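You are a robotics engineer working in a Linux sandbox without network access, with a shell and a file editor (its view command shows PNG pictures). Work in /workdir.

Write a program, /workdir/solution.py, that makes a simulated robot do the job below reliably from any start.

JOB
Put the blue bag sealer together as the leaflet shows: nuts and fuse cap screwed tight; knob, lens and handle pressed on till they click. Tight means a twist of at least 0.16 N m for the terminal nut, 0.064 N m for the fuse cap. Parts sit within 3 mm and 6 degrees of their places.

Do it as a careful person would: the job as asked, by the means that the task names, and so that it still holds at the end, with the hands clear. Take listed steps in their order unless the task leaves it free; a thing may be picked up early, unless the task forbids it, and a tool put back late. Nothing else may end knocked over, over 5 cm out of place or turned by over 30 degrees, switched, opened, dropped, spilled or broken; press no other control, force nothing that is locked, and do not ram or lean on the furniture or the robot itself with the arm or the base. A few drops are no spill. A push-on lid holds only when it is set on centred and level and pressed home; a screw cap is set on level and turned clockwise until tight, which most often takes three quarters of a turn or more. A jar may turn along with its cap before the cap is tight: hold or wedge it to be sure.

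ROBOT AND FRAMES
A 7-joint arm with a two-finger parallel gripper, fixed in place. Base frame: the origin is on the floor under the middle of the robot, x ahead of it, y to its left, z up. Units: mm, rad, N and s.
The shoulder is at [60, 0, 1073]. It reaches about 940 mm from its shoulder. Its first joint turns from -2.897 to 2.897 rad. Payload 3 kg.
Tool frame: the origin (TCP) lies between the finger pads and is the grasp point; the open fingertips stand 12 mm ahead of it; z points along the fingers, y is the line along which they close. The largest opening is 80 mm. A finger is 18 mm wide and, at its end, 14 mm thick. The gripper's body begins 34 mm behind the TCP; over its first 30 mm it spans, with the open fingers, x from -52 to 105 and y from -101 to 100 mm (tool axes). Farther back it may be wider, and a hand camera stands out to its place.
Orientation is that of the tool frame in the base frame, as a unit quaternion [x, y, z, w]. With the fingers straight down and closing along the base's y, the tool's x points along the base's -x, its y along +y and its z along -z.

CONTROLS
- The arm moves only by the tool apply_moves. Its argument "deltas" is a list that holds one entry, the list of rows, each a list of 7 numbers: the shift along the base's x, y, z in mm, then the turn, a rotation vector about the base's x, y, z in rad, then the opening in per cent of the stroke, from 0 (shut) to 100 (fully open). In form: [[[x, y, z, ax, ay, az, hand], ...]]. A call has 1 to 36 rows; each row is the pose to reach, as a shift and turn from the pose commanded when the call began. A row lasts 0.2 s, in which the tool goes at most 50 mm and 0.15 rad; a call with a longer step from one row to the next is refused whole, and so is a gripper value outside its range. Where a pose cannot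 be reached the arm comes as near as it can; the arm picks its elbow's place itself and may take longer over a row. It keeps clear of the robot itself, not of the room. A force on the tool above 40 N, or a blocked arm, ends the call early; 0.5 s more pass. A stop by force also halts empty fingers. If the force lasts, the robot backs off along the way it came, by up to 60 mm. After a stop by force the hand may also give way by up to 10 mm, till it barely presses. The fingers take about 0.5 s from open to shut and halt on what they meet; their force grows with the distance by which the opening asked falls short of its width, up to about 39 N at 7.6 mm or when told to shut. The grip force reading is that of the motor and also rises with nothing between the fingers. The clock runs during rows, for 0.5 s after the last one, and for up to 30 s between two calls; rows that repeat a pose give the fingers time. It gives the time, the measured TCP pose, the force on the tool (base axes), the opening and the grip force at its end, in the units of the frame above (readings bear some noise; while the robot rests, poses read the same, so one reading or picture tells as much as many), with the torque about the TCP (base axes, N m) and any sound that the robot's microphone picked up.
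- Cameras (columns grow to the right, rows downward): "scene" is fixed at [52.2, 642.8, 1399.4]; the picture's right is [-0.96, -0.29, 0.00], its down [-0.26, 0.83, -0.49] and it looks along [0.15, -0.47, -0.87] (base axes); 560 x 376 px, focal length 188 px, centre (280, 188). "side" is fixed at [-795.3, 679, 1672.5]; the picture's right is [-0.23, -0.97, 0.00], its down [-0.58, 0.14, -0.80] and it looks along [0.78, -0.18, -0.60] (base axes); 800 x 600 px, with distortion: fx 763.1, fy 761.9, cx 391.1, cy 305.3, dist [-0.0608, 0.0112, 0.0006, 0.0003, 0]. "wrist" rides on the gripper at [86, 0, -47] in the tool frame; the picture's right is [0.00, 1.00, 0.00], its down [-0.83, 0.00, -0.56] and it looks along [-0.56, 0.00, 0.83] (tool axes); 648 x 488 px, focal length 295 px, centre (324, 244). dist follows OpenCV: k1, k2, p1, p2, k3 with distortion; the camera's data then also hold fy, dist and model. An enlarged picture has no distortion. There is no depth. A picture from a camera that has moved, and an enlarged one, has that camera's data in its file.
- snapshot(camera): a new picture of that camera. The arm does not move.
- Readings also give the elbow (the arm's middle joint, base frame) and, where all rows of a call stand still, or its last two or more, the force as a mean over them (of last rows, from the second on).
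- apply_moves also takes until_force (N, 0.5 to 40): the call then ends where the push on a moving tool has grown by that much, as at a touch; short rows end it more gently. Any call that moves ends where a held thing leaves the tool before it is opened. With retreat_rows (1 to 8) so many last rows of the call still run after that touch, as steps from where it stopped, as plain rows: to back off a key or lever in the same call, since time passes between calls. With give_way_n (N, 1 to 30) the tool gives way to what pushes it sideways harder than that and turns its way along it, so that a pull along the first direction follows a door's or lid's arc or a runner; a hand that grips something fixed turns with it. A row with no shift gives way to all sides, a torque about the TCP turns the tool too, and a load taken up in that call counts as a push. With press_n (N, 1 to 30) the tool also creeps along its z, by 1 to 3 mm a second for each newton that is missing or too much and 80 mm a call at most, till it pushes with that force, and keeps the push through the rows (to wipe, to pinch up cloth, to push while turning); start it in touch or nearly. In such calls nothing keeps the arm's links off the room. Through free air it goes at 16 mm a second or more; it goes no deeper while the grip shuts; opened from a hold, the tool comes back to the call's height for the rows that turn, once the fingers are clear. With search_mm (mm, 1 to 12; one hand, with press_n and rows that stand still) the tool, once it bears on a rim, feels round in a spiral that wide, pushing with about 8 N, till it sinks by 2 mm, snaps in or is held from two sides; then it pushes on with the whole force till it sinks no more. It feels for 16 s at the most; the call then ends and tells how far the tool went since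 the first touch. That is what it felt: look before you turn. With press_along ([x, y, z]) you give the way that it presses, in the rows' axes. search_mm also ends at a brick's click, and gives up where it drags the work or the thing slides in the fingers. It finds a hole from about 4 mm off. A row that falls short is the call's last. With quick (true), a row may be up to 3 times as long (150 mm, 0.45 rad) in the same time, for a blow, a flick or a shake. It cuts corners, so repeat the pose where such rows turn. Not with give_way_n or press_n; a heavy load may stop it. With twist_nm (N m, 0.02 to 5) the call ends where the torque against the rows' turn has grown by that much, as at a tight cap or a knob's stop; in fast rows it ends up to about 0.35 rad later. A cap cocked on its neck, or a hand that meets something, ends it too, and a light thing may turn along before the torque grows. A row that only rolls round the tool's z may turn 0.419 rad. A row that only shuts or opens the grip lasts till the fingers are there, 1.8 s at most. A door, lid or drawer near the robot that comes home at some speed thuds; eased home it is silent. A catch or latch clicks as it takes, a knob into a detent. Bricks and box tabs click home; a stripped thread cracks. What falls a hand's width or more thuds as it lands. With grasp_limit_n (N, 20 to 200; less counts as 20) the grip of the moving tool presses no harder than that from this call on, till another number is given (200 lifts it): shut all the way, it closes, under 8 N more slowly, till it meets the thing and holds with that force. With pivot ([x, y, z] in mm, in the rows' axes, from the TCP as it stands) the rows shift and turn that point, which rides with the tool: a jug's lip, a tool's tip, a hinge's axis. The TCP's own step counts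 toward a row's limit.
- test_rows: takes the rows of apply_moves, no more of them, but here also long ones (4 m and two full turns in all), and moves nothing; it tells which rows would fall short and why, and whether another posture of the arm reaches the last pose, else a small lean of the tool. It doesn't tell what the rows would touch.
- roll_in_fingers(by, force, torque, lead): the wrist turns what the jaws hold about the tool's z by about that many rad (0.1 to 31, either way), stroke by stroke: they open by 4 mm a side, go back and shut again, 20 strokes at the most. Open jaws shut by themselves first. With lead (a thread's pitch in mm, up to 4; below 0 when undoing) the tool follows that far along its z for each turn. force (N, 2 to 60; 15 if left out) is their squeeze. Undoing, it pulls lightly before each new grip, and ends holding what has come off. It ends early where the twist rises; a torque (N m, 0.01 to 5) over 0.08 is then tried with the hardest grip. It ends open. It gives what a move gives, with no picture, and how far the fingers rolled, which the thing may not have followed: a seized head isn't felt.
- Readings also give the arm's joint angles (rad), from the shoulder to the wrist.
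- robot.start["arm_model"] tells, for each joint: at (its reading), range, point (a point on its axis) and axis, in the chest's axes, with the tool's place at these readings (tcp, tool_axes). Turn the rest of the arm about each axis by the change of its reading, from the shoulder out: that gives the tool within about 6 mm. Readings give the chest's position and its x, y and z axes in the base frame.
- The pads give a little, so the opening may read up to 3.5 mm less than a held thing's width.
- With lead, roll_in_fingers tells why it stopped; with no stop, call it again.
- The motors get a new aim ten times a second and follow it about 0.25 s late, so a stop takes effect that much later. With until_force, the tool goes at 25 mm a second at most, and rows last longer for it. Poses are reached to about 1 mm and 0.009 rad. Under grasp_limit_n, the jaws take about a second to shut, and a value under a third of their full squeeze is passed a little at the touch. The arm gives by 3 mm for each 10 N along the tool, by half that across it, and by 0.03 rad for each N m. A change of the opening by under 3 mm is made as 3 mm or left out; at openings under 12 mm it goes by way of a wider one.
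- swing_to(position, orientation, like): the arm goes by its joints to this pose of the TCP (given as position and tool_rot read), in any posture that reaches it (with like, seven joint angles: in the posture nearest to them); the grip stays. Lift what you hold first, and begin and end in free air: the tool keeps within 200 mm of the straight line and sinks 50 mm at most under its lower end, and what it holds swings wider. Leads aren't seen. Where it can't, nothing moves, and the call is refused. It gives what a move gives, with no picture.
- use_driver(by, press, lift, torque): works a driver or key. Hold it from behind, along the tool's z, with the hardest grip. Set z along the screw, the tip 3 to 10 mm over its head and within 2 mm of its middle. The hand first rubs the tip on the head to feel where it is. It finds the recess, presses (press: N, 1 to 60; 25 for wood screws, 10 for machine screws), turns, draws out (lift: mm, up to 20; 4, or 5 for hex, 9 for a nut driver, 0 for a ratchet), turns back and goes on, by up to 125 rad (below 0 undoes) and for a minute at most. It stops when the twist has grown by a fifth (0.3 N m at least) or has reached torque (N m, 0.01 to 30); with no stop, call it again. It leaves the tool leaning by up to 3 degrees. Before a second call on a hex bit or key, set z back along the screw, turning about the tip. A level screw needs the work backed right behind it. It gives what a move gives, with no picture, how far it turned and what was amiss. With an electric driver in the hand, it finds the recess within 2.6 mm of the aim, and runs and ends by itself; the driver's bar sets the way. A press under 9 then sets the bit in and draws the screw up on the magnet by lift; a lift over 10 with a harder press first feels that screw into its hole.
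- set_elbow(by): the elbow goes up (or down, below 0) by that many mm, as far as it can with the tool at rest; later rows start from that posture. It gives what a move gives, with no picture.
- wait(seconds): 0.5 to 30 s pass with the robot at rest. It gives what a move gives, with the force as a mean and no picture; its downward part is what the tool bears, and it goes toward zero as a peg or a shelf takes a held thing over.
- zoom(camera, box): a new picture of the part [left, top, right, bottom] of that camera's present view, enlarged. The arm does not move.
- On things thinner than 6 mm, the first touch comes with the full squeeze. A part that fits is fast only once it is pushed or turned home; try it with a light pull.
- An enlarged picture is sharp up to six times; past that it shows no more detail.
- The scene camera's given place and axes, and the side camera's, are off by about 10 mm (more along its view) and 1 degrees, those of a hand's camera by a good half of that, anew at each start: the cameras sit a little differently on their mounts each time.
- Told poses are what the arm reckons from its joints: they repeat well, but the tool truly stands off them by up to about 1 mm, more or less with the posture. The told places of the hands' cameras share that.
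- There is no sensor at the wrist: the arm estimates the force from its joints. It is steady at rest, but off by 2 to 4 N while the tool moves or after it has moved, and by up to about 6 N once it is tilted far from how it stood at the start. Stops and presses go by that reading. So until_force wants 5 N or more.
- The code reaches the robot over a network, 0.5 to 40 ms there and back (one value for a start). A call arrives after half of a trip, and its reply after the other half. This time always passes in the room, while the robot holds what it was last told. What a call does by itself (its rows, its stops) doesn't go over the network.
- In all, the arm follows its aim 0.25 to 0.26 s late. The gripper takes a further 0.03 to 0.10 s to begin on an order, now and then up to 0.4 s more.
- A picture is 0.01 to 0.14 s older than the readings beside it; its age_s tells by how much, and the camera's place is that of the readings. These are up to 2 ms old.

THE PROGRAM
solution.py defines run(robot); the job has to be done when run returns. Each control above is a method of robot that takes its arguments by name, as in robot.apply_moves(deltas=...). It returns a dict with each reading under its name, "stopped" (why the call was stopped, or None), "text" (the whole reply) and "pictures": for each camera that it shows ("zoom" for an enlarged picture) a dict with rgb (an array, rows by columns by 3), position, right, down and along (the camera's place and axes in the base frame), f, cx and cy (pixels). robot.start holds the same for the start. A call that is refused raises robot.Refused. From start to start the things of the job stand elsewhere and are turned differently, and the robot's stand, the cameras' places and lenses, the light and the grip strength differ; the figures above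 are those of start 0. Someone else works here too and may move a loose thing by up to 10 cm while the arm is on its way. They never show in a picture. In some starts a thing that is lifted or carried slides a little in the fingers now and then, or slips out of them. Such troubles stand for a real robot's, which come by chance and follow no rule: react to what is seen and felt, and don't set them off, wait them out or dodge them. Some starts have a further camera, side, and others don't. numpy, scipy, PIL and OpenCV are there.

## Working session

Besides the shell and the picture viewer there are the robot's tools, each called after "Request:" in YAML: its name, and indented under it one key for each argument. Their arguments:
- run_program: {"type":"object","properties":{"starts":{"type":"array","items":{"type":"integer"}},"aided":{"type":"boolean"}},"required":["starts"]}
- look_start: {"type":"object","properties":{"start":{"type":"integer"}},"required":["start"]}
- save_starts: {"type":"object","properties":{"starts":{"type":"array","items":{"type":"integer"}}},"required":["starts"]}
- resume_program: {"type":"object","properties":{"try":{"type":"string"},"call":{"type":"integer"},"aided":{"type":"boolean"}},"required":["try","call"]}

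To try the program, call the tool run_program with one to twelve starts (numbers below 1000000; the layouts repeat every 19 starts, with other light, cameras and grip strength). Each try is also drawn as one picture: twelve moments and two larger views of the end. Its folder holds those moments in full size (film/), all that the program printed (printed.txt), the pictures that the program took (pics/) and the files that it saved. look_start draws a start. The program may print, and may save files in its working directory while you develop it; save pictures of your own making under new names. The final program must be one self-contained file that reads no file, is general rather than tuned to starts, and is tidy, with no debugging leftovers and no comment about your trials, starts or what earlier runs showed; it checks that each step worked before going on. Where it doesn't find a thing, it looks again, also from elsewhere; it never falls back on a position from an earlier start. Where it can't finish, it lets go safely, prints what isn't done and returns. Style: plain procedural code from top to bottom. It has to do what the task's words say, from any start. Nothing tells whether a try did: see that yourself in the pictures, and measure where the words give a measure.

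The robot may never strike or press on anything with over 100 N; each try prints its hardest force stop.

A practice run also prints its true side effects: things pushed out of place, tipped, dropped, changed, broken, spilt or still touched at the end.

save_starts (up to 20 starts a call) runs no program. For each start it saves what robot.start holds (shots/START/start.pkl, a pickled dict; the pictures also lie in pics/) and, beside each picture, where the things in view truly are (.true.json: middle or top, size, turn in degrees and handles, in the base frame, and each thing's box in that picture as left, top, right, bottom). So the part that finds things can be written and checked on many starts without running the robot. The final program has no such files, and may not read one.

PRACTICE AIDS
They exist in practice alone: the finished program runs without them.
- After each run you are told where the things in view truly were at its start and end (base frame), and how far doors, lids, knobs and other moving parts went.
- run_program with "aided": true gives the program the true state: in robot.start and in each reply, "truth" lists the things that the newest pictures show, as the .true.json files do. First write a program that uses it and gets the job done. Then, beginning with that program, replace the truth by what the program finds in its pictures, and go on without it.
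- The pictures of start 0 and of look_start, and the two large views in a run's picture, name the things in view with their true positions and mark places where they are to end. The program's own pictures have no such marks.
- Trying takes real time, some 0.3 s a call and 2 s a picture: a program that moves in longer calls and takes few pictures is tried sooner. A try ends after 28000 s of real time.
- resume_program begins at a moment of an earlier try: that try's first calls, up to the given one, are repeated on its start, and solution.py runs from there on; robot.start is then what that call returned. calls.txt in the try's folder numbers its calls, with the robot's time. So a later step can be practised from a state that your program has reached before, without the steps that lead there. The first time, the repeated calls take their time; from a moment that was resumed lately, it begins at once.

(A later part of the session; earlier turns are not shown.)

```bash
cd /workdir
cat > solution.py <<'E'
import numpy as np, time, pickle
from scipy.spatial.transform import Rotation as Rot
from PIL import Image
def frame(xdir, pitch=0):
    x=np.array([np.cos(xdir),np.sin(xdir),0]); z=np.array([0,0,-1.]); y=np.cross(z,x)
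    return np.c_[x,y,z]@Rot.from_rotvec([0,pitch,0]).as_matrix()
def run(robot):
    S=robot.start
    st=dict(p=np.array(S['position']),R=Rot.from_quat(S['tool_rot']).as_matrix(),g=100)
    log=[]
    def go(p,R,g=None):
        if g is None: g=st['g']
        d=p-st['p']; rv=Rot.from_matrix(R@st['R'].T).as_rotvec()
        n=int(max(np.linalg.norm(d)/40,np.linalg.norm(rv)/0.13,1))+1
        rows=[[*(d*k/n),*(rv*k/n),g] for k in range(1,n+1)]
        rows+= [rows[-1]]*2
        t=time.time()
        r=robot.apply_moves(deltas=[[list(map(float,x)) for x in rows]])
        st.update(p=p,R=R,g=g)
        print('go %.1fs'%(time.time()-t),list(r['pictures']),(np.array(r['position'])-p).round(2),Rot.from_matrix(Rot.from_quat(r['tool_rot']).as_matrix()@R.T).as_rotvec().round(4))
        return r
    def shot(box=None):
        t=time.time()
        r=robot.snapshot(camera='wrist') if box is None else robot.zoom(camera='wrist',box=box)
        print('shot %.1fs'%(time.time()-t),list(r.keys()) if len(log)<2 else '')
        log.append(r)
        return r
    T={t['name']:t for t in S['truth']['things']} if isinstance(S['truth'],dict) else {t['name']:t for t in S['truth']}
    C=T['blue sealer case']; a=np.radians(C['yaw']); c=np.array(C['centre'])
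    u=np.array([np.cos(a),np.sin(a),0]); v=np.array([-np.sin(a),np.cos(a),0])
    P=lambda U,V,Z: np.array([c[0],c[1],Z])+U*u+V*v
    r=go(P(0,-40,900),frame(a-np.pi/2)); print(r['text']); print({k:v for k,v in r.items() if k not in('pictures','truth','text')})
    shot()
    shot([108,80,324,243]);shot([324,80,540,243])
    go(P(-100,0,850),frame(a-np.pi/2)); shot(); shot([162,100,486,344])
    go(P(80,0,850),frame(a-np.pi/2)); shot(); shot([162,100,486,344])
    go(P(310,-60,860),frame(a-np.pi/2)); shot(); shot([162,100,486,344])
    go(P(0,-130,900),frame(a-np.pi/2),0); shot(); shot([243,320,405,442])
    go(P(-350,-60,900),frame(a),100); shot(); shot([162,100,486,344])
    pickle.dump(log,open('log.pkl','wb'))
E
```

```text
(no output)
```

Request:
run_program:
  starts: [0]
  aided: true

```text
start 0: the program ran to its end; ended at 15 s after 19 calls; force stops 0; side effects: none; picture: runs/003_start0/film.png
truly, at the start (base frame, mm): blue sealer case middle [415.0, 491.0, 757.0], turned -47.0 degrees; insulating bar middle [45.0, 660.0, 718.0], turned -46.0 degrees; heating element middle [75.0, 689.0, 715.0], turned -46.0 degrees; clamp rail middle [139.0, 750.0, 718.0], turned -46.0 degrees; clamp rail middle [168.0, 778.0, 718.0], turned -46.0 degrees; strip cover middle [107.0, 720.0, 719.0], turned -46.0 degrees; ceramic fuse middle [584.0, 143.0, 722.0], turned -45.0 degrees; blue pressure arm middle [281.0, 419.0, 724.0], turned -58.0 degrees; hinge pin middle [672.0, 231.0, 720.0], turned -45.0 degrees; terminal nut middle [575.0, 211.0, 712.0], turned 85.0 degrees; terminal nut middle [544.0, 160.0, 712.0], turned -108.0 degrees; fuse cap middle [672.0, 279.0, 719.0], turned -53.0 degrees; timer knob middle [489.0, 176.0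, 715.0], turned -154.0 degrees; lamp lens middle [502.0, 239.0, 713.0], turned 150.0 degrees; arm handle middle [605.0, 308.0, 716.0], turned -45.0 degrees; knob tray middle [591.0, 235.0, 712.0], turned -45.0 degrees
truly, at the end (base frame, mm): blue sealer case middle [415.0, 491.0, 757.0], turned -47.0 degrees; insulating bar middle [45.0, 660.0, 718.0], turned -46.0 degrees; heating element middle [75.0, 689.0, 715.0], turned -46.0 degrees; clamp rail middle [139.0, 750.0, 718.0], turned -46.0 degrees; clamp rail middle [168.0, 778.0, 718.0], turned -46.0 degrees; strip cover middle [107.0, 720.0, 719.0], turned -46.0 degrees; ceramic fuse middle [584.0, 143.0, 722.0], turned -45.0 degrees; blue pressure arm middle [281.0, 419.0, 724.0], turned -58.0 degrees; hinge pin middle [672.0, 231.0, 720.0], turned -45.0 degrees; terminal nut middle [575.0, 211.0, 712.0], turned 85.0 degrees; terminal nut middle [544.0, 160.0, 712.0], turned -108.0 degrees; fuse cap middle [672.0, 279.0, 719.0], turned -53.0 degrees; timer knob middle [489.0, 176.0, 715.0], turned -154.0 degrees; lamp lens middle [502.0, 239.0, 713.0], turned 150.0 degrees; arm handle middle [605.0, 308.0, 716.0], turned -45.0 degrees; strip tray middle [106.0, 718.0, 708.0], turned -46.0 degrees
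go 0.9s [] [-0.35 -0.42 -0.1 ] [ 0.0019  0.0007 -0.0006]
t: 3.0
position: [385.4, 463.3, 899.9]
tool_rot: [-0.366, 0.93, 0.001, 0.0]
wrist_force: [-0.7, 1.8, -0.4]
mean force: [-0.34, 1.11, -0.29]
ft_torque: [-0.05, -0.12, 0.09]
width: 79.9
finger_force: 0.0
joint angles: [0.775, 0.3, 0.185, 2.159, -0.084, 0.689, 0.264]
elbow: [172.2, 130.0, 1351.2]
joints allow a turn about the tool's z of: [1.92, -4.538]
chest position: [-0.0, -0.1, 1073.2]
chest axes: [[1.0, 0.0, 0.0], [0.0, 1.0, 0.0], [0.0, 0.0, 1.0]]
{'stopped': None, 't': 3.0, 'position': [385.4, 463.3, 899.9], 'tool_rot': [-0.366, 0.93, 0.001, 0.0], 'wrist_force': [-0.7, 1.8, -0.4], 'mean force': [-0.34, 1.11, -0.29], 'ft_torque': [-0.05, -0.12, 0.09], 'width': 79.9, 'finger_force': 0.0, 'joint angles': [0.775, 0.3, 0.185, 2.159, -0.084, 0.689, 0.264], 'elbow': [172.2, 130.0, 1351.2], "joints allow a turn about the tool's z of": [1.92, -4.538], 'chest position': [-0.0, -0.1, 1073.2], 'chest axes': [[1.0, 0.0, 0.0], [0.0, 1.0, 0.0], [0.0, 0.0, 1.0]]}
shot 0.5s ['stopped', 'text', 'taken', 'truth', 'pictures']
shot 0.4s ['stopped', 'text', '2.99 times; it has an f, cx and cy of its own', 'truth', 'pictures']
shot 0.4s 
go 0.6s [] [-0.1  -0.44  0.  ] [0.0019 0.0007 0.0012]
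shot 0.4s 
shot 0.4s 
go 0.5s [] [ 0.34 -0.19  0.5 ] [ 0.0019  0.0007 -0.0014]
shot 0.4s 
shot 0.4s 
go 0.8s [] [ 0.36 -0.26  0.4 ] [ 0.0019  0.0007 -0.0014]
shot 0.5s 
shot 0.4s 
go 0.9s [] [ 0.38 -0.14  0.5 ] [-0.0011 -0.0026 -0.0032]
shot 0.4s 
shot 0.4s 
go 1.0s [] [ 0.28 -0.75 -0.4 ] [ 0.0037 -0.0016  0.0013]
shot 1.1s 
shot 0.3s
```

```bash
cd /workdir/runs/003_start0; ls pics | head -40 | tr '\n' ' '; cat pics/001_wrist.json pics/002_zoom.json pics/003_zoom.json
```

```text
000_scene.json 000_scene.png 000_side.json 000_side.png 000_wrist.json 000_wrist.png 002_wrist.json 002_wrist.png 003_zoom.json 003_zoom.png 004_zoom.json 004_zoom.png 006_wrist.json 006_wrist.png 007_zoom.json 007_zoom.png 010_wrist.json 010_wrist.png 011_zoom.json 011_zoom.png 013_wrist.json 013_wrist.png 014_zoom.json 014_zoom.png 016_wrist.json 016_wrist.png 017_zoom.json 017_zoom.png 020_wrist.json 020_wrist.png 021_zoom.json 021_zoom.png {"position": [322.7, 405.1, 947.6], "right": [-0.6827, 0.7307, 0.0014], "down": [0.6055, 0.5646, 0.5609], "along": [0.409, 0.3838, -0.8279], "f": 882.1, "cx": 647.3, "cy": 491.0, "age_s": 0.107}cat: pics/001_wrist.json: No such file or directory
cat: pics/002_zoom.json: No such file or directory
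```

View /workdir/runs/003_start0/pics/001_wrist.png

```text
The path /workdir/runs/003_start0/pics/001_wrist.png does not exist. Please provide a valid path.
```

View /workdir/runs/003_start0/pics/002_wrist.png

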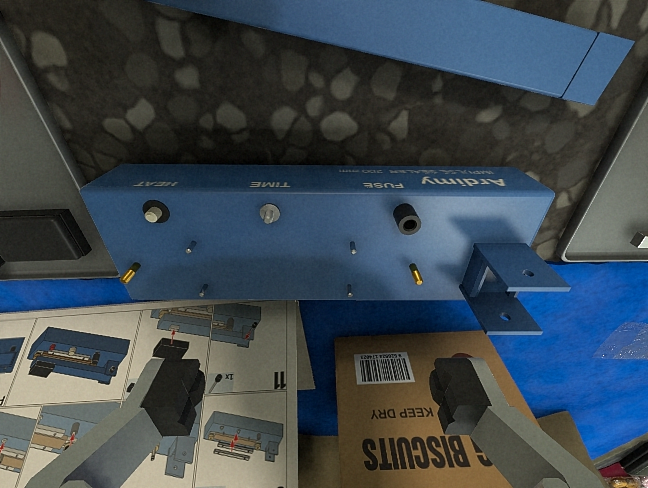

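```bash
cd /workdir; cat > mont.py <<'E'
import sys
from PIL import Image, ImageDraw
def mont(files,out='/tmp/m.png',cols=2,w=None):
    ims=[Image.open(f).convert('RGB') if isinstance(f,str) else Image.fromarray(f) for f in files]
    if w: ims=[m.resize((w,int(m.height*w/m.width)),Image.LANCZOS) for m in ims]
    W=max(m.width for m in ims);H=max(m.height for m in ims)
    M=Image.new('RGB',(W*cols,H*((len(ims)+cols-1)//cols)))
    for i,m in enumerate(ims):
        if isinstance(files[i],str): ImageDraw.Draw(m).text((3,3),files[i].split('/')[-1],fill=(255,255,0))
        M.paste(m,((i%cols)*W,(i//cols)*H))
    M.save(out)
if __name__=='__main__':
    mont(sys.argv[3:],cols=int(sys.argv[1]),w=int(sys.argv[2]) or None)
E
cd runs/003_start0/pics; python3 /workdir/mont.py 3 0 006_wrist.png 007_zoom.png 010_wrist.png 013_wrist.png 014_zoom.png 016_wrist.png 017_zoom.png 020_wrist.png 021_zoom.png
```

```text
(no output)
```

View /tmp/m.png

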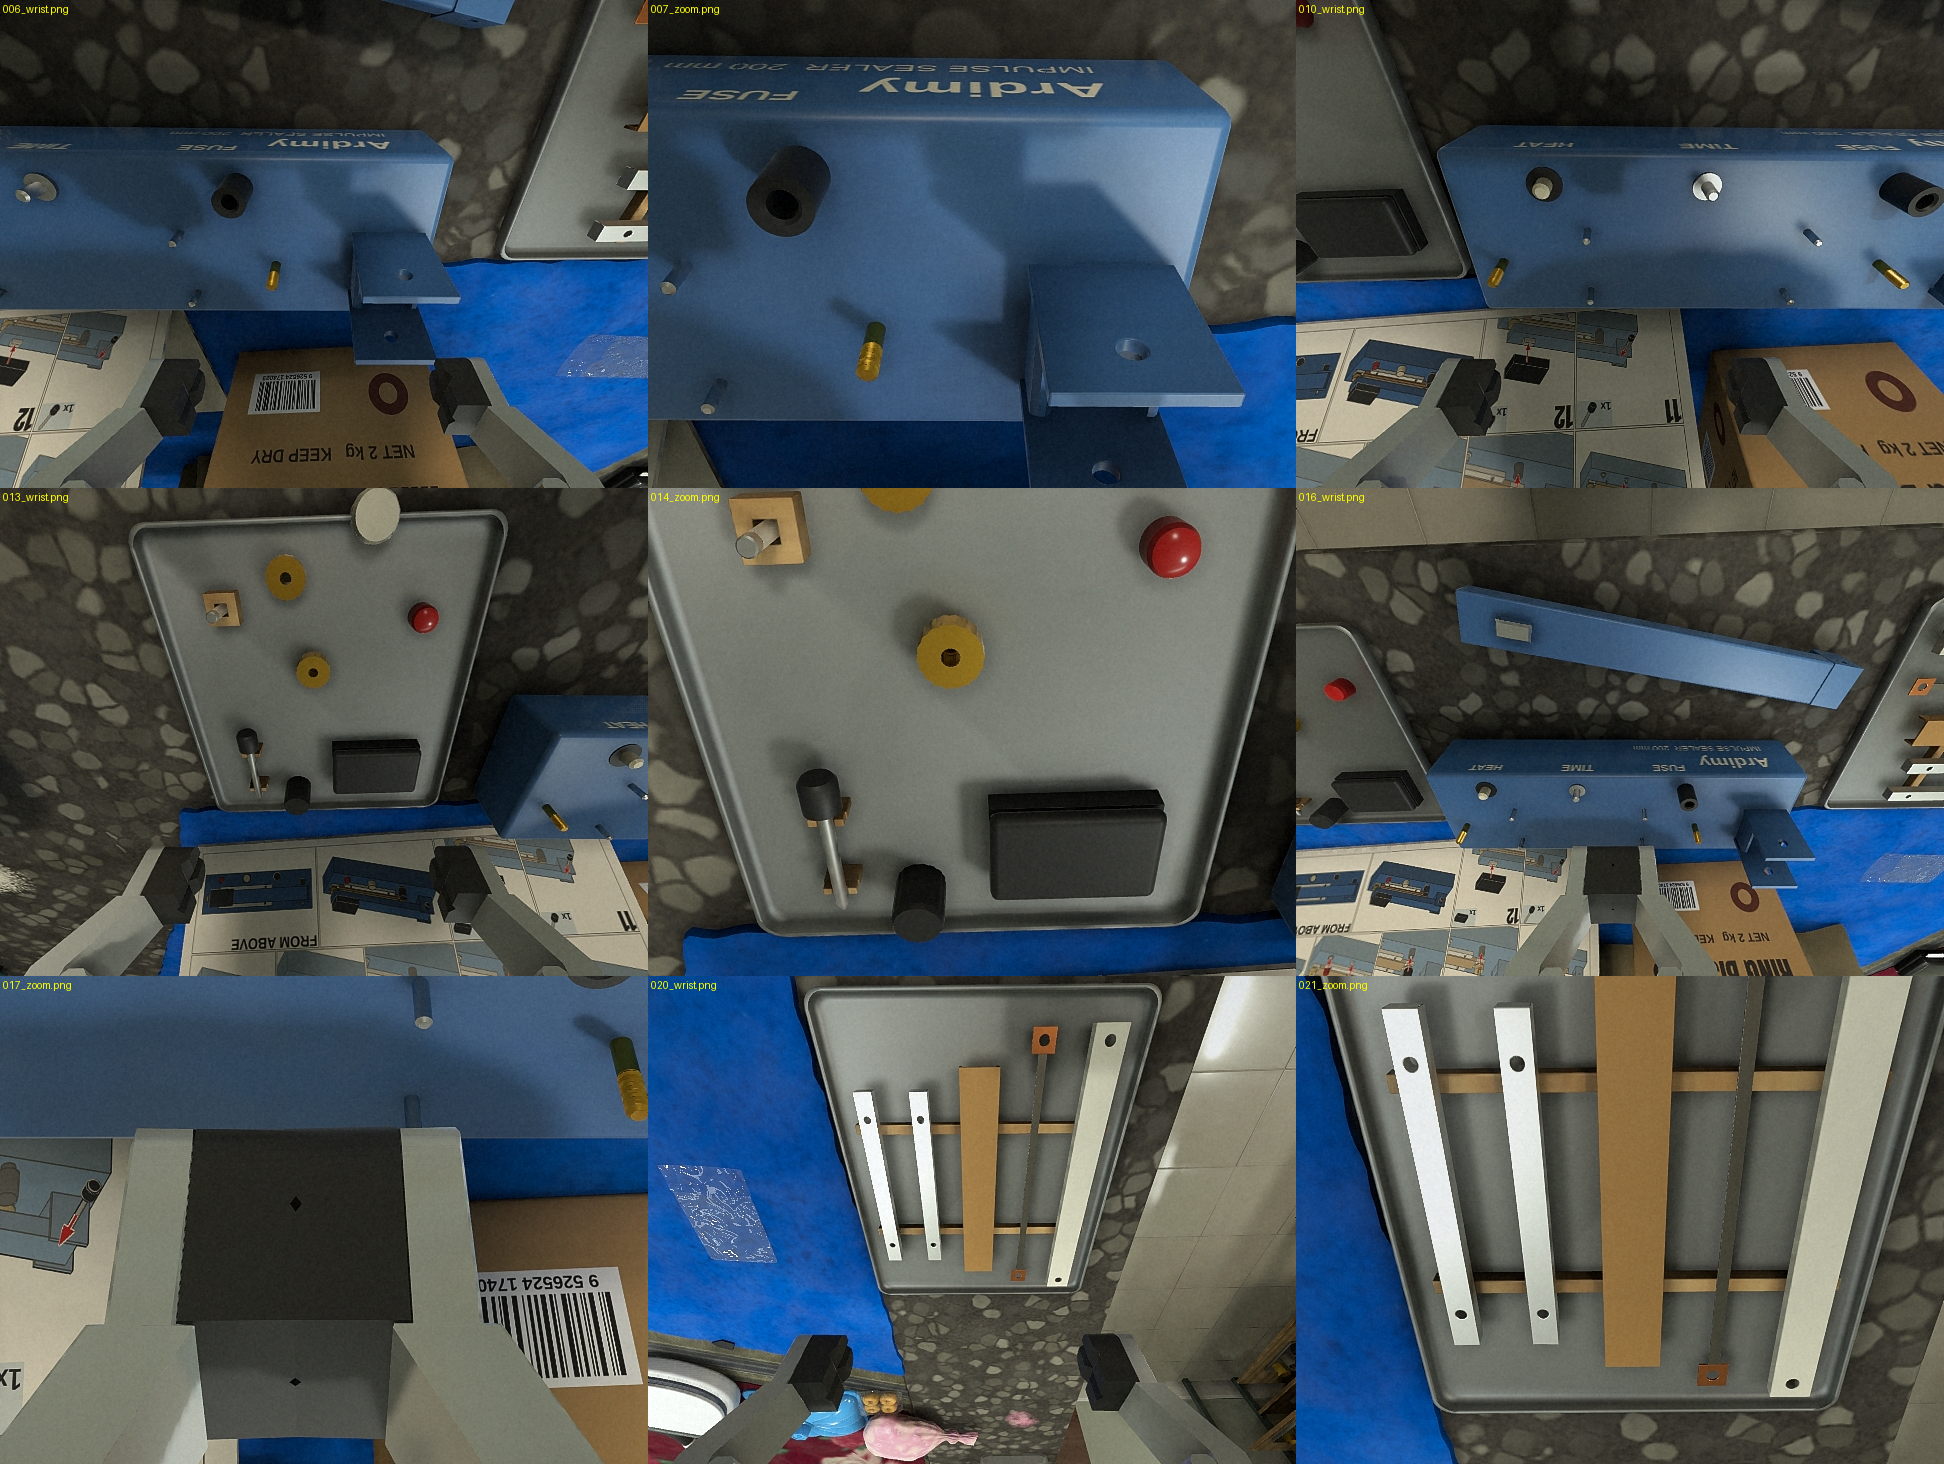

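```bash
cd /workdir; python3 -c "
import pickle,numpy as np
from scipy.spatial.transform import Rotation as Rot
np.set_printoptions(suppress=True,linewidth=200)
for i in range(19):
    s=pickle.load(open(f'shots/{i}/start.pkl','rb'))
    w=s['pictures']['wrist']; A=np.array(s['arm_model']['tool_axes']); 
    Rc=np.c_[w['right'],w['down'],w['along']]
    Rq=Rot.from_quat(s['tool_rot']).as_matrix()
    tcp=np.array(s['arm_model']['tcp'])+[0,0,1073]
    print(i,np.degrees(Rot.from_matrix(A.T@Rc).as_euler('YXZ')).round(3),np.degrees(Rot.from_matrix(Rq.T@Rc).as_euler('YXZ')).round(3),(A.T@(w['position']-s['position'])).round(2),(A.T@(w['position']-tcp)).round(2),(tcp-s['position']).round(1),s['width'],w['f'],w['cx'],w['cy'])
L=pickle.load(open('runs/003_start0/log.pkl','rb'))
print(L[0]['text'],L[0]['taken'])
for l in L: 
    p=list(l['pictures'].values())[0]; print(p['position'],p['along'],p['f'],p['cx'],p['cy'])
"
```

```text
0 [-34.159   0.012  89.928] [-34.17   -0.004  89.925] [ 85.79   0.13 -48.02] [ 85.89   0.33 -47.82] [ 0.1 -0.2  0.2] 79.9 294.6 324.0 244.0
1 [-34.231   0.002  89.921] [-34.237   0.025  89.975] [ 85.9   -0.   -47.71] [ 86.1   -0.   -47.71] [0.2 0.  0. ] 80.0 294.6 324.0 244.0
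2 [-34.227  -0.063  90.001] [-34.221  -0.079  89.977] [ 86.3    0.04 -47.69] [ 86.2   -0.06 -47.59] [-0.1  0.1  0.1] 79.9 294.6 324.0 244.0
3 [-34.191  -0.056  89.975] [-34.179  -0.082  89.979] [ 86.11   0.34 -47.58] [ 86.01   0.24 -47.58] [-0.1  0.1  0. ] 80.1 294.6 324.0 244.0
4 [-34.195   0.059  89.983] [-34.195   0.089  89.976] [ 85.6    0.26 -47.9 ] [ 85.6    0.26 -47.9 ] [0. 0. 0.] 80.0 294.6 324.0 244.0
5 [-33.998  -0.023  90.087] [-34.227  -0.036  90.068] [ 85.3    0.43 -48.17] [ 85.4    0.43 -48.17] [0.1 0.  0. ] 80.0 294.6 324.0 244.0
6 [-34.296   0.004  89.966] [-34.273   0.044  89.994] [ 85.22   0.09 -47.57] [ 85.12   0.09 -47.67] [-0.1  0.  -0.1] 80.0 294.6 324.0 244.0
7 [-34.089   0.007  90.056] [-34.118   0.023  90.08 ] [ 85.58   0.23 -47.64] [ 85.58   0.23 -47.64] [0. 0. 0.] 80.2 294.6 324.0 244.0
8 [-34.331   0.103  90.067] [-34.319   0.071  90.061] [ 85.41  -0.24 -47.58] [ 85.41  -0.24 -47.48] [0.  0.  0.1] 79.9 294.6 324.0 244.0
9 [-34.159  -0.021  90.018] [-34.331  -0.014  89.998] [ 85.55   0.4  -47.89] [ 85.45   0.4  -47.79] [-0.1  0.   0.1] 79.9 294.6 324.0 244.0
10 [-34.284   0.059  90.015] [-34.267   0.069  90.029] [ 85.41  -0.53 -47.47] [ 85.41  -0.43 -47.67] [ 0.  -0.1 -0.2] 80.0 294.6 324.0 244.0
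11 [-34.324   0.028  89.98 ] [-34.301   0.077  89.939] [ 85.52  -0.12 -47.67] [ 85.42  -0.22 -47.47] [-0.1  0.1  0.2] 80.0 294.6 324.0 244.0
12 [-34.13    0.064  89.983] [-34.153   0.064  89.983] [ 85.38   0.   -47.83] [ 85.18   0.   -47.63] [-0.2  0.   0.2] 80.0 294.6 324.0 244.0
13 [-34.266  -0.034  90.012] [-34.089   0.007  90.012] [ 86.25  -0.19 -47.51] [ 86.35  -0.19 -47.5 ] [0.1 0.  0. ] 80.0 294.6 324.0 244.0
14 [-34.123   0.016  90.045] [-34.164   0.035  90.011] [ 85.97   0.1  -48.16] [ 86.17   0.2  -48.06] [ 0.2 -0.1  0.1] 80.0 294.6 324.0 244.0
15 [-34.283   0.012  89.973] [-34.283   0.019  89.934] [ 85.7    0.15 -47.7 ] [ 85.8    0.15 -47.7 ] [0.1 0.  0. ] 80.0 294.6 324.0 244.0
16 [-34.119  -0.029  90.065] [-34.302  -0.042  89.99 ] [ 86.14  -0.07 -48.  ] [ 86.04  -0.07 -48.  ] [-0.1  0.   0. ] 80.0 294.6 324.0 244.0
17 [-34.131  -0.049  89.913] [-34.125  -0.06   89.948] [ 85.3   -0.01 -47.59] [ 85.3    0.29 -47.59] [ 0.  -0.3  0. ] 80.1 294.6 324.0 244.0
18 [-34.279  -0.019  89.971] [-34.291  -0.017  89.984] [ 86.09   0.49 -47.72] [ 85.99   0.39 -47.72] [-0.1  0.1  0. ] 80.0 294.6 324.0 244.0
taken 
[322.7 405.1 947.6] [ 0.409   0.3838 -0.8279] 294.6 324.0 244.0
[322.7 405.1 947.6] [ 0.409   0.3838 -0.8279] 882.1 647.3 491.0
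[322.7 405.1 947.6] [ 0.4091  0.3838 -0.8279] 882.1 0.7 491.0
[284.  505.7 897.6] [ 0.4091  0.3838 -0.8279] 294.6 324.0 244.0
[284.  505.6 897.6] [ 0.4091  0.3838 -0.8279] 589.2 324.0 288.0
[406.9 374.1 898.2] [ 0.4095  0.3838 -0.8277] 294.6 324.0 244.0
[406.9 374.1 898.2] [ 0.4095  0.3838 -0.8277] 589.2 324.0 288.0
[520.2 164.9 908.1] [ 0.4089  0.3838 -0.8279] 294.6 324.0 244.0
[520.2 164.9 908.1] [ 0.4089  0.3838 -0.8279] 589.2 324.0 288.0
[257.2 344.4 948.1] [ 0.4143  0.3817 -0.8262] 294.6 324.0 244.0
[257.2 344.4 948.1] [ 0.4143  0.3817 -0.8262] 1178.5 324.0 -304.0
[191.1 642.9 947.3] [-0.3829  0.4129 -0.8264] 294.6 324.0 244.0
[191.1 642.9 947.3] [-0.3829  0.413  -0.8263] 589.2 324.0 288.0
```

```bash
cd /workdir; df -h . | tail -1; cat > devlib.py <<'E'
import numpy as np, time, pickle
from scipy.spatial.transform import Rotation as Rot
from PIL import Image
def frame(xdir, pitch=0):
    x=np.array([np.cos(xdir),np.sin(xdir),0]); z=np.array([0,0,-1.]); y=np.cross(z,x)
    return np.c_[x,y,z]@Rot.from_rotvec([0,pitch,0]).as_matrix()
CAM=np.array([85.7,0,-47.7]); AL=np.array([-np.sin(np.radians(34.2)),0,np.cos(np.radians(34.2))])
class Dev:
    def __init__(s,robot):
        s.robot=robot; S=robot.start; s.last=S
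        s.p=np.array(S['position']);s.R=Rot.from_quat(S['tool_rot']).as_matrix();s.g=100; s.log=[]
        tr=S['truth']; tr=tr['things'] if isinstance(tr,dict) else tr
        s.tr=tr; s.T={t['name']:t for t in tr}
        C=s.T['blue sealer case']; s.a=a=np.radians(C['yaw']); s.c=np.array(C['centre'])
        s.u=np.array([np.cos(a),np.sin(a),0]); s.v=np.array([-np.sin(a),np.cos(a),0])
    def P(s,U,V,Z): return np.array([s.c[0],s.c[1],Z])+U*s.u+V*s.v
    def go(s,p,R=None,g=None,step=40,**kw):
        if g is None: g=s.g
        if R is None: R=s.R
        d=p-s.p; rv=Rot.from_matrix(R@s.R.T).as_rotvec()
        n=int(max(np.linalg.norm(d)/step,np.linalg.norm(rv)/0.13,0))+1
        rows=[[*(d*k/n),*(rv*k/n),g] for k in range(1,n+1)]
        rows+= [rows[-1]]*3
        r=s.robot.apply_moves(deltas=[[list(map(float,x)) for x in rows]],**kw)
        s.p=np.array(p,float);s.R=R;s.g=g; s.last=r
        if r['stopped'] or np.linalg.norm(np.array(r['position'])-p)>3: print('STOP',r['stopped'],r['position'],p.round(1))
        return r
    def view(s,tgt,xdir,pitch,dist,g=None):
        R=frame(xdir,np.radians(pitch)); p=tgt-R@AL*dist-R@CAM
        return s.go(p,R,g)
    def shot(s,box=None,tag=''):
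        r=s.robot.snapshot(camera='wrist') if box is None else s.robot.zoom(camera='wrist',box=[int(b) for b in box])
        p=dict(list(r['pictures'].values())[0]); p['tag']=tag; p['read']={k:v for k,v in s.last.items() if k not in('pictures','truth','text')}
        if box is None: s.full=p
        s.log.append(p); return p
    def zoomat(s,X,z,tag=''):
        p=s.full; d=X-p['position']; c=np.array([d@p['right'],d@p['down']])/(d@p['along'])*p['f']+[324,244]
        w,h=324/z,244/z; c=np.clip(c,[w,h],[648-w,488-h])
        return s.shot([c[0]-w,c[1]-h,c[0]+w,c[1]+h],tag)
    def save(s): pickle.dump(s.log,open('log.pkl','wb'))
E
cat devlib.py - > solution.py <<'E'
def run(robot):
    D=Dev(robot); a=D.a; P=D.P; h=np.pi/2
    def caseviews(tag):
        D.shot(tag=tag)
        for U in(-130,-60,30,110): D.zoomat(P(U,-10,770),3,tag)
    D.view(P(0,0,762),a-h,0,230); caseviews('c0')
    D.view(P(0,-10,762),a-h,25,230); caseviews('c1')
    D.view(P(0,0,762),a-h,-25,300); caseviews('c2')
    D.go(P(0,-60,950),frame(a))
    D.view(P(0,-10,762),a,0,260); caseviews('c3')
    D.go(P(0,-60,950),frame(a-h))
    D.go(P(0,-60,950),frame(a-2*h))
    D.view(P(0,-10,762),a-2*h,0,260); caseviews('c4')
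    D.go(P(0,-100,950),frame(a-h))
    A=np.array(D.T['blue pressure arm']['centre']); b=np.radians(D.T['blue pressure arm']['yaw']); ub=np.array([np.cos(b),np.sin(b),0])
    for tag,xd,pi,di in(('a0',b-h,0,230),('a1',b-h,-30,260),('a2',b,0,260)):
        D.view(A,xd,pi,di); D.shot(tag=tag)
        for U in(-130,0,110): D.zoomat(A+U*ub,3,tag)
    D.go(P(0,-100,950),frame(a-h))
    K=P(310,-60,715)
    for tag,xd,pi,di in(('k0',a-h,0,220),('k1',a-h,-25,250),('k2',a,0,240)):
        D.view(K,xd,pi,di); D.shot(tag=tag)
        for t in D.tr:
            if t['name'] in('ceramic fuse','hinge pin','terminal nut','fuse cap','timer knob','lamp lens','arm handle'): D.zoomat(np.array(t['centre']),3 if t['name'] in('arm handle','hinge pin') else 6,tag+t['name'])
    D.go(P(0,-100,950),frame(a))
    K=P(-377,-70,718)
    for tag,xd,pi,di in(('s0',a,0,230),('s1',a-h,0,230)):
        D.view(K,xd,pi,di); D.shot(tag=tag)
        for U in(-85,85):
            for V in(-60,50): D.zoomat(K+U*D.u+V*D.v,3,tag)
    D.go(P(-100,-100,950),frame(a-h))
    for g in(100,60,30,0):
        D.go(D.p,g=g);D.go(D.p); D.shot(tag='f%d'%g)
        for sg in((-1,1) if g else(0,)): D.zoomat(D.p+sg*D.R[:,1]*(g*0.4+4),4,'f%d'%g)
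    D.save()
E
```

```text
/dev/vda        252G  1.5G   80G   2% /
```

Request:
run_program:
  starts: [0]
  aided: true

```text
start 0: the program ran to its end; ended at 74 s after 113 calls; force stops 0; side effects: none; picture: runs/004_start0/film.png
truly, at the start (base frame, mm): blue sealer case middle [415.0, 491.0, 757.0], turned -47.0 degrees; insulating bar middle [45.0, 660.0, 718.0], turned -46.0 degrees; heating element middle [75.0, 689.0, 715.0], turned -46.0 degrees; clamp rail middle [139.0, 750.0, 718.0], turned -46.0 degrees; clamp rail middle [168.0, 778.0, 718.0], turned -46.0 degrees; strip cover middle [107.0, 720.0, 719.0], turned -46.0 degrees; ceramic fuse middle [584.0, 143.0, 722.0], turned -45.0 degrees; blue pressure arm middle [281.0, 419.0, 724.0], turned -58.0 degrees; hinge pin middle [672.0, 231.0, 720.0], turned -45.0 degrees; terminal nut middle [575.0, 211.0, 712.0], turned 85.0 degrees; terminal nut middle [544.0, 160.0, 712.0], turned -108.0 degrees; fuse cap middle [672.0, 279.0, 719.0], turned -53.0 degrees; timer knob middle [489.0, 176.0, 715.0], turned -154.0 degrees; lamp lens middle [502.0, 239.0, 713.0], turned 150.0 degrees; arm handle middle [605.0, 308.0, 716.0], turned -45.0 degrees; knob tray middle [591.0, 235.0, 712.0], turned -45.0 degrees
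truly, at the end (base frame, mm): blue sealer case middle [415.0, 491.0, 757.0], turned -47.0 degrees; insulating bar middle [45.0, 660.0, 718.0], turned -46.0 degrees; heating element middle [75.0, 689.0, 715.0], turned -46.0 degrees; clamp rail middle [139.0, 750.0, 718.0], turned -46.0 degrees; clamp rail middle [168.0, 778.0, 718.0], turned -46.0 degrees; strip cover middle [107.0, 720.0, 719.0], turned -46.0 degrees; ceramic fuse middle [584.0, 143.0, 722.0], turned -45.0 degrees; blue pressure arm middle [281.0, 419.0, 724.0], turned -58.0 degrees; hinge pin middle [672.0, 231.0, 720.0], turned -45.0 degrees; terminal nut middle [575.0, 211.0, 712.0], turned 85.0 degrees; terminal nut middle [544.0, 160.0, 712.0], turned -108.0 degrees; fuse cap middle [672.0, 279.0, 719.0], turned -53.0 degrees; timer knob middle [489.0, 176.0, 715.0], turned -154.0 degrees; lamp lens middle [502.0, 239.0, 713.0], turned 150.0 degrees; arm handle middle [605.0, 308.0, 716.0], turned -45.0 degrees; broken biscuit middle [471.0, 743.0, 944.0], turned -45.0 degrees
```

```bash
cd /workdir; python3 -c "
import pickle
from mont import mont
L=pickle.load(open('runs/004_start0/log.pkl','rb'))
print([(i,l['tag']) for i,l in enumerate(L)])
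mont([L[i]['rgb'] for i in (11,12,13,14,16,19,30,31,32)],cols=3)
mont([L[i]['rgb'] for i in range(46,53)]+[L[i]['rgb'] for i in (72,79)],'/tmp/m2.png',cols=3)
"
```

```text
[(0, 'c0'), (1, 'c0'), (2, 'c0'), (3, 'c0'), (4, 'c0'), (5, 'c1'), (6, 'c1'), (7, 'c1'), (8, 'c1'), (9, 'c1'), (10, 'c2'), (11, 'c2'), (12, 'c2'), (13, 'c2'), (14, 'c2'), (15, 'c3'), (16, 'c3'), (17, 'c3'), (18, 'c3'), (19, 'c3'), (20, 'c4'), (21, 'c4'), (22, 'c4'), (23, 'c4'), (24, 'c4'), (25, 'a0'), (26, 'a0'), (27, 'a0'), (28, 'a0'), (29, 'a1'), (30, 'a1'), (31, 'a1'), (32, 'a1'), (33, 'a2'), (34, 'a2'), (35, 'a2'), (36, 'a2'), (37, 'k0'), (38, 'k0ceramic fuse'), (39, 'k0hinge pin'), (40, 'k0terminal nut'), (41, 'k0terminal nut'), (42, 'k0fuse cap'), (43, 'k0timer knob'), (44, 'k0lamp lens'), (45, 'k0arm handle'), (46, 'k1'), (47, 'k1ceramic fuse'), (48, 'k1hinge pin'), (49, 'k1terminal nut'), (50, 'k1terminal nut'), (51, 'k1fuse cap'), (52, 'k1timer knob'), (53, 'k1lamp lens'), (54, 'k1arm handle'), (55, 'k2'), (56, 'k2ceramic fuse'), (57, 'k2hinge pin'), (58, 'k2terminal nut'), (59, 'k2terminal nut'), (60, 'k2fuse cap'), (61, 'k2timer knob'), (62, 'k2lamp lens'), (63, 'k2arm handle'), (64, 's0'), (65, 's0'), (66, 's0'), (67, 's0'), (68, 's0'), (69, 's1'), (70, 's1'), (71, 's1'), (72, 's1'), (73, 's1'), (74, 'f100'), (75, 'f100'), (76, 'f100'), (77, 'f60'), (78, 'f60'), (79, 'f60'), (80, 'f30'), (81, 'f30'), (82, 'f30'), (83, 'f0'), (84, 'f0')]
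```

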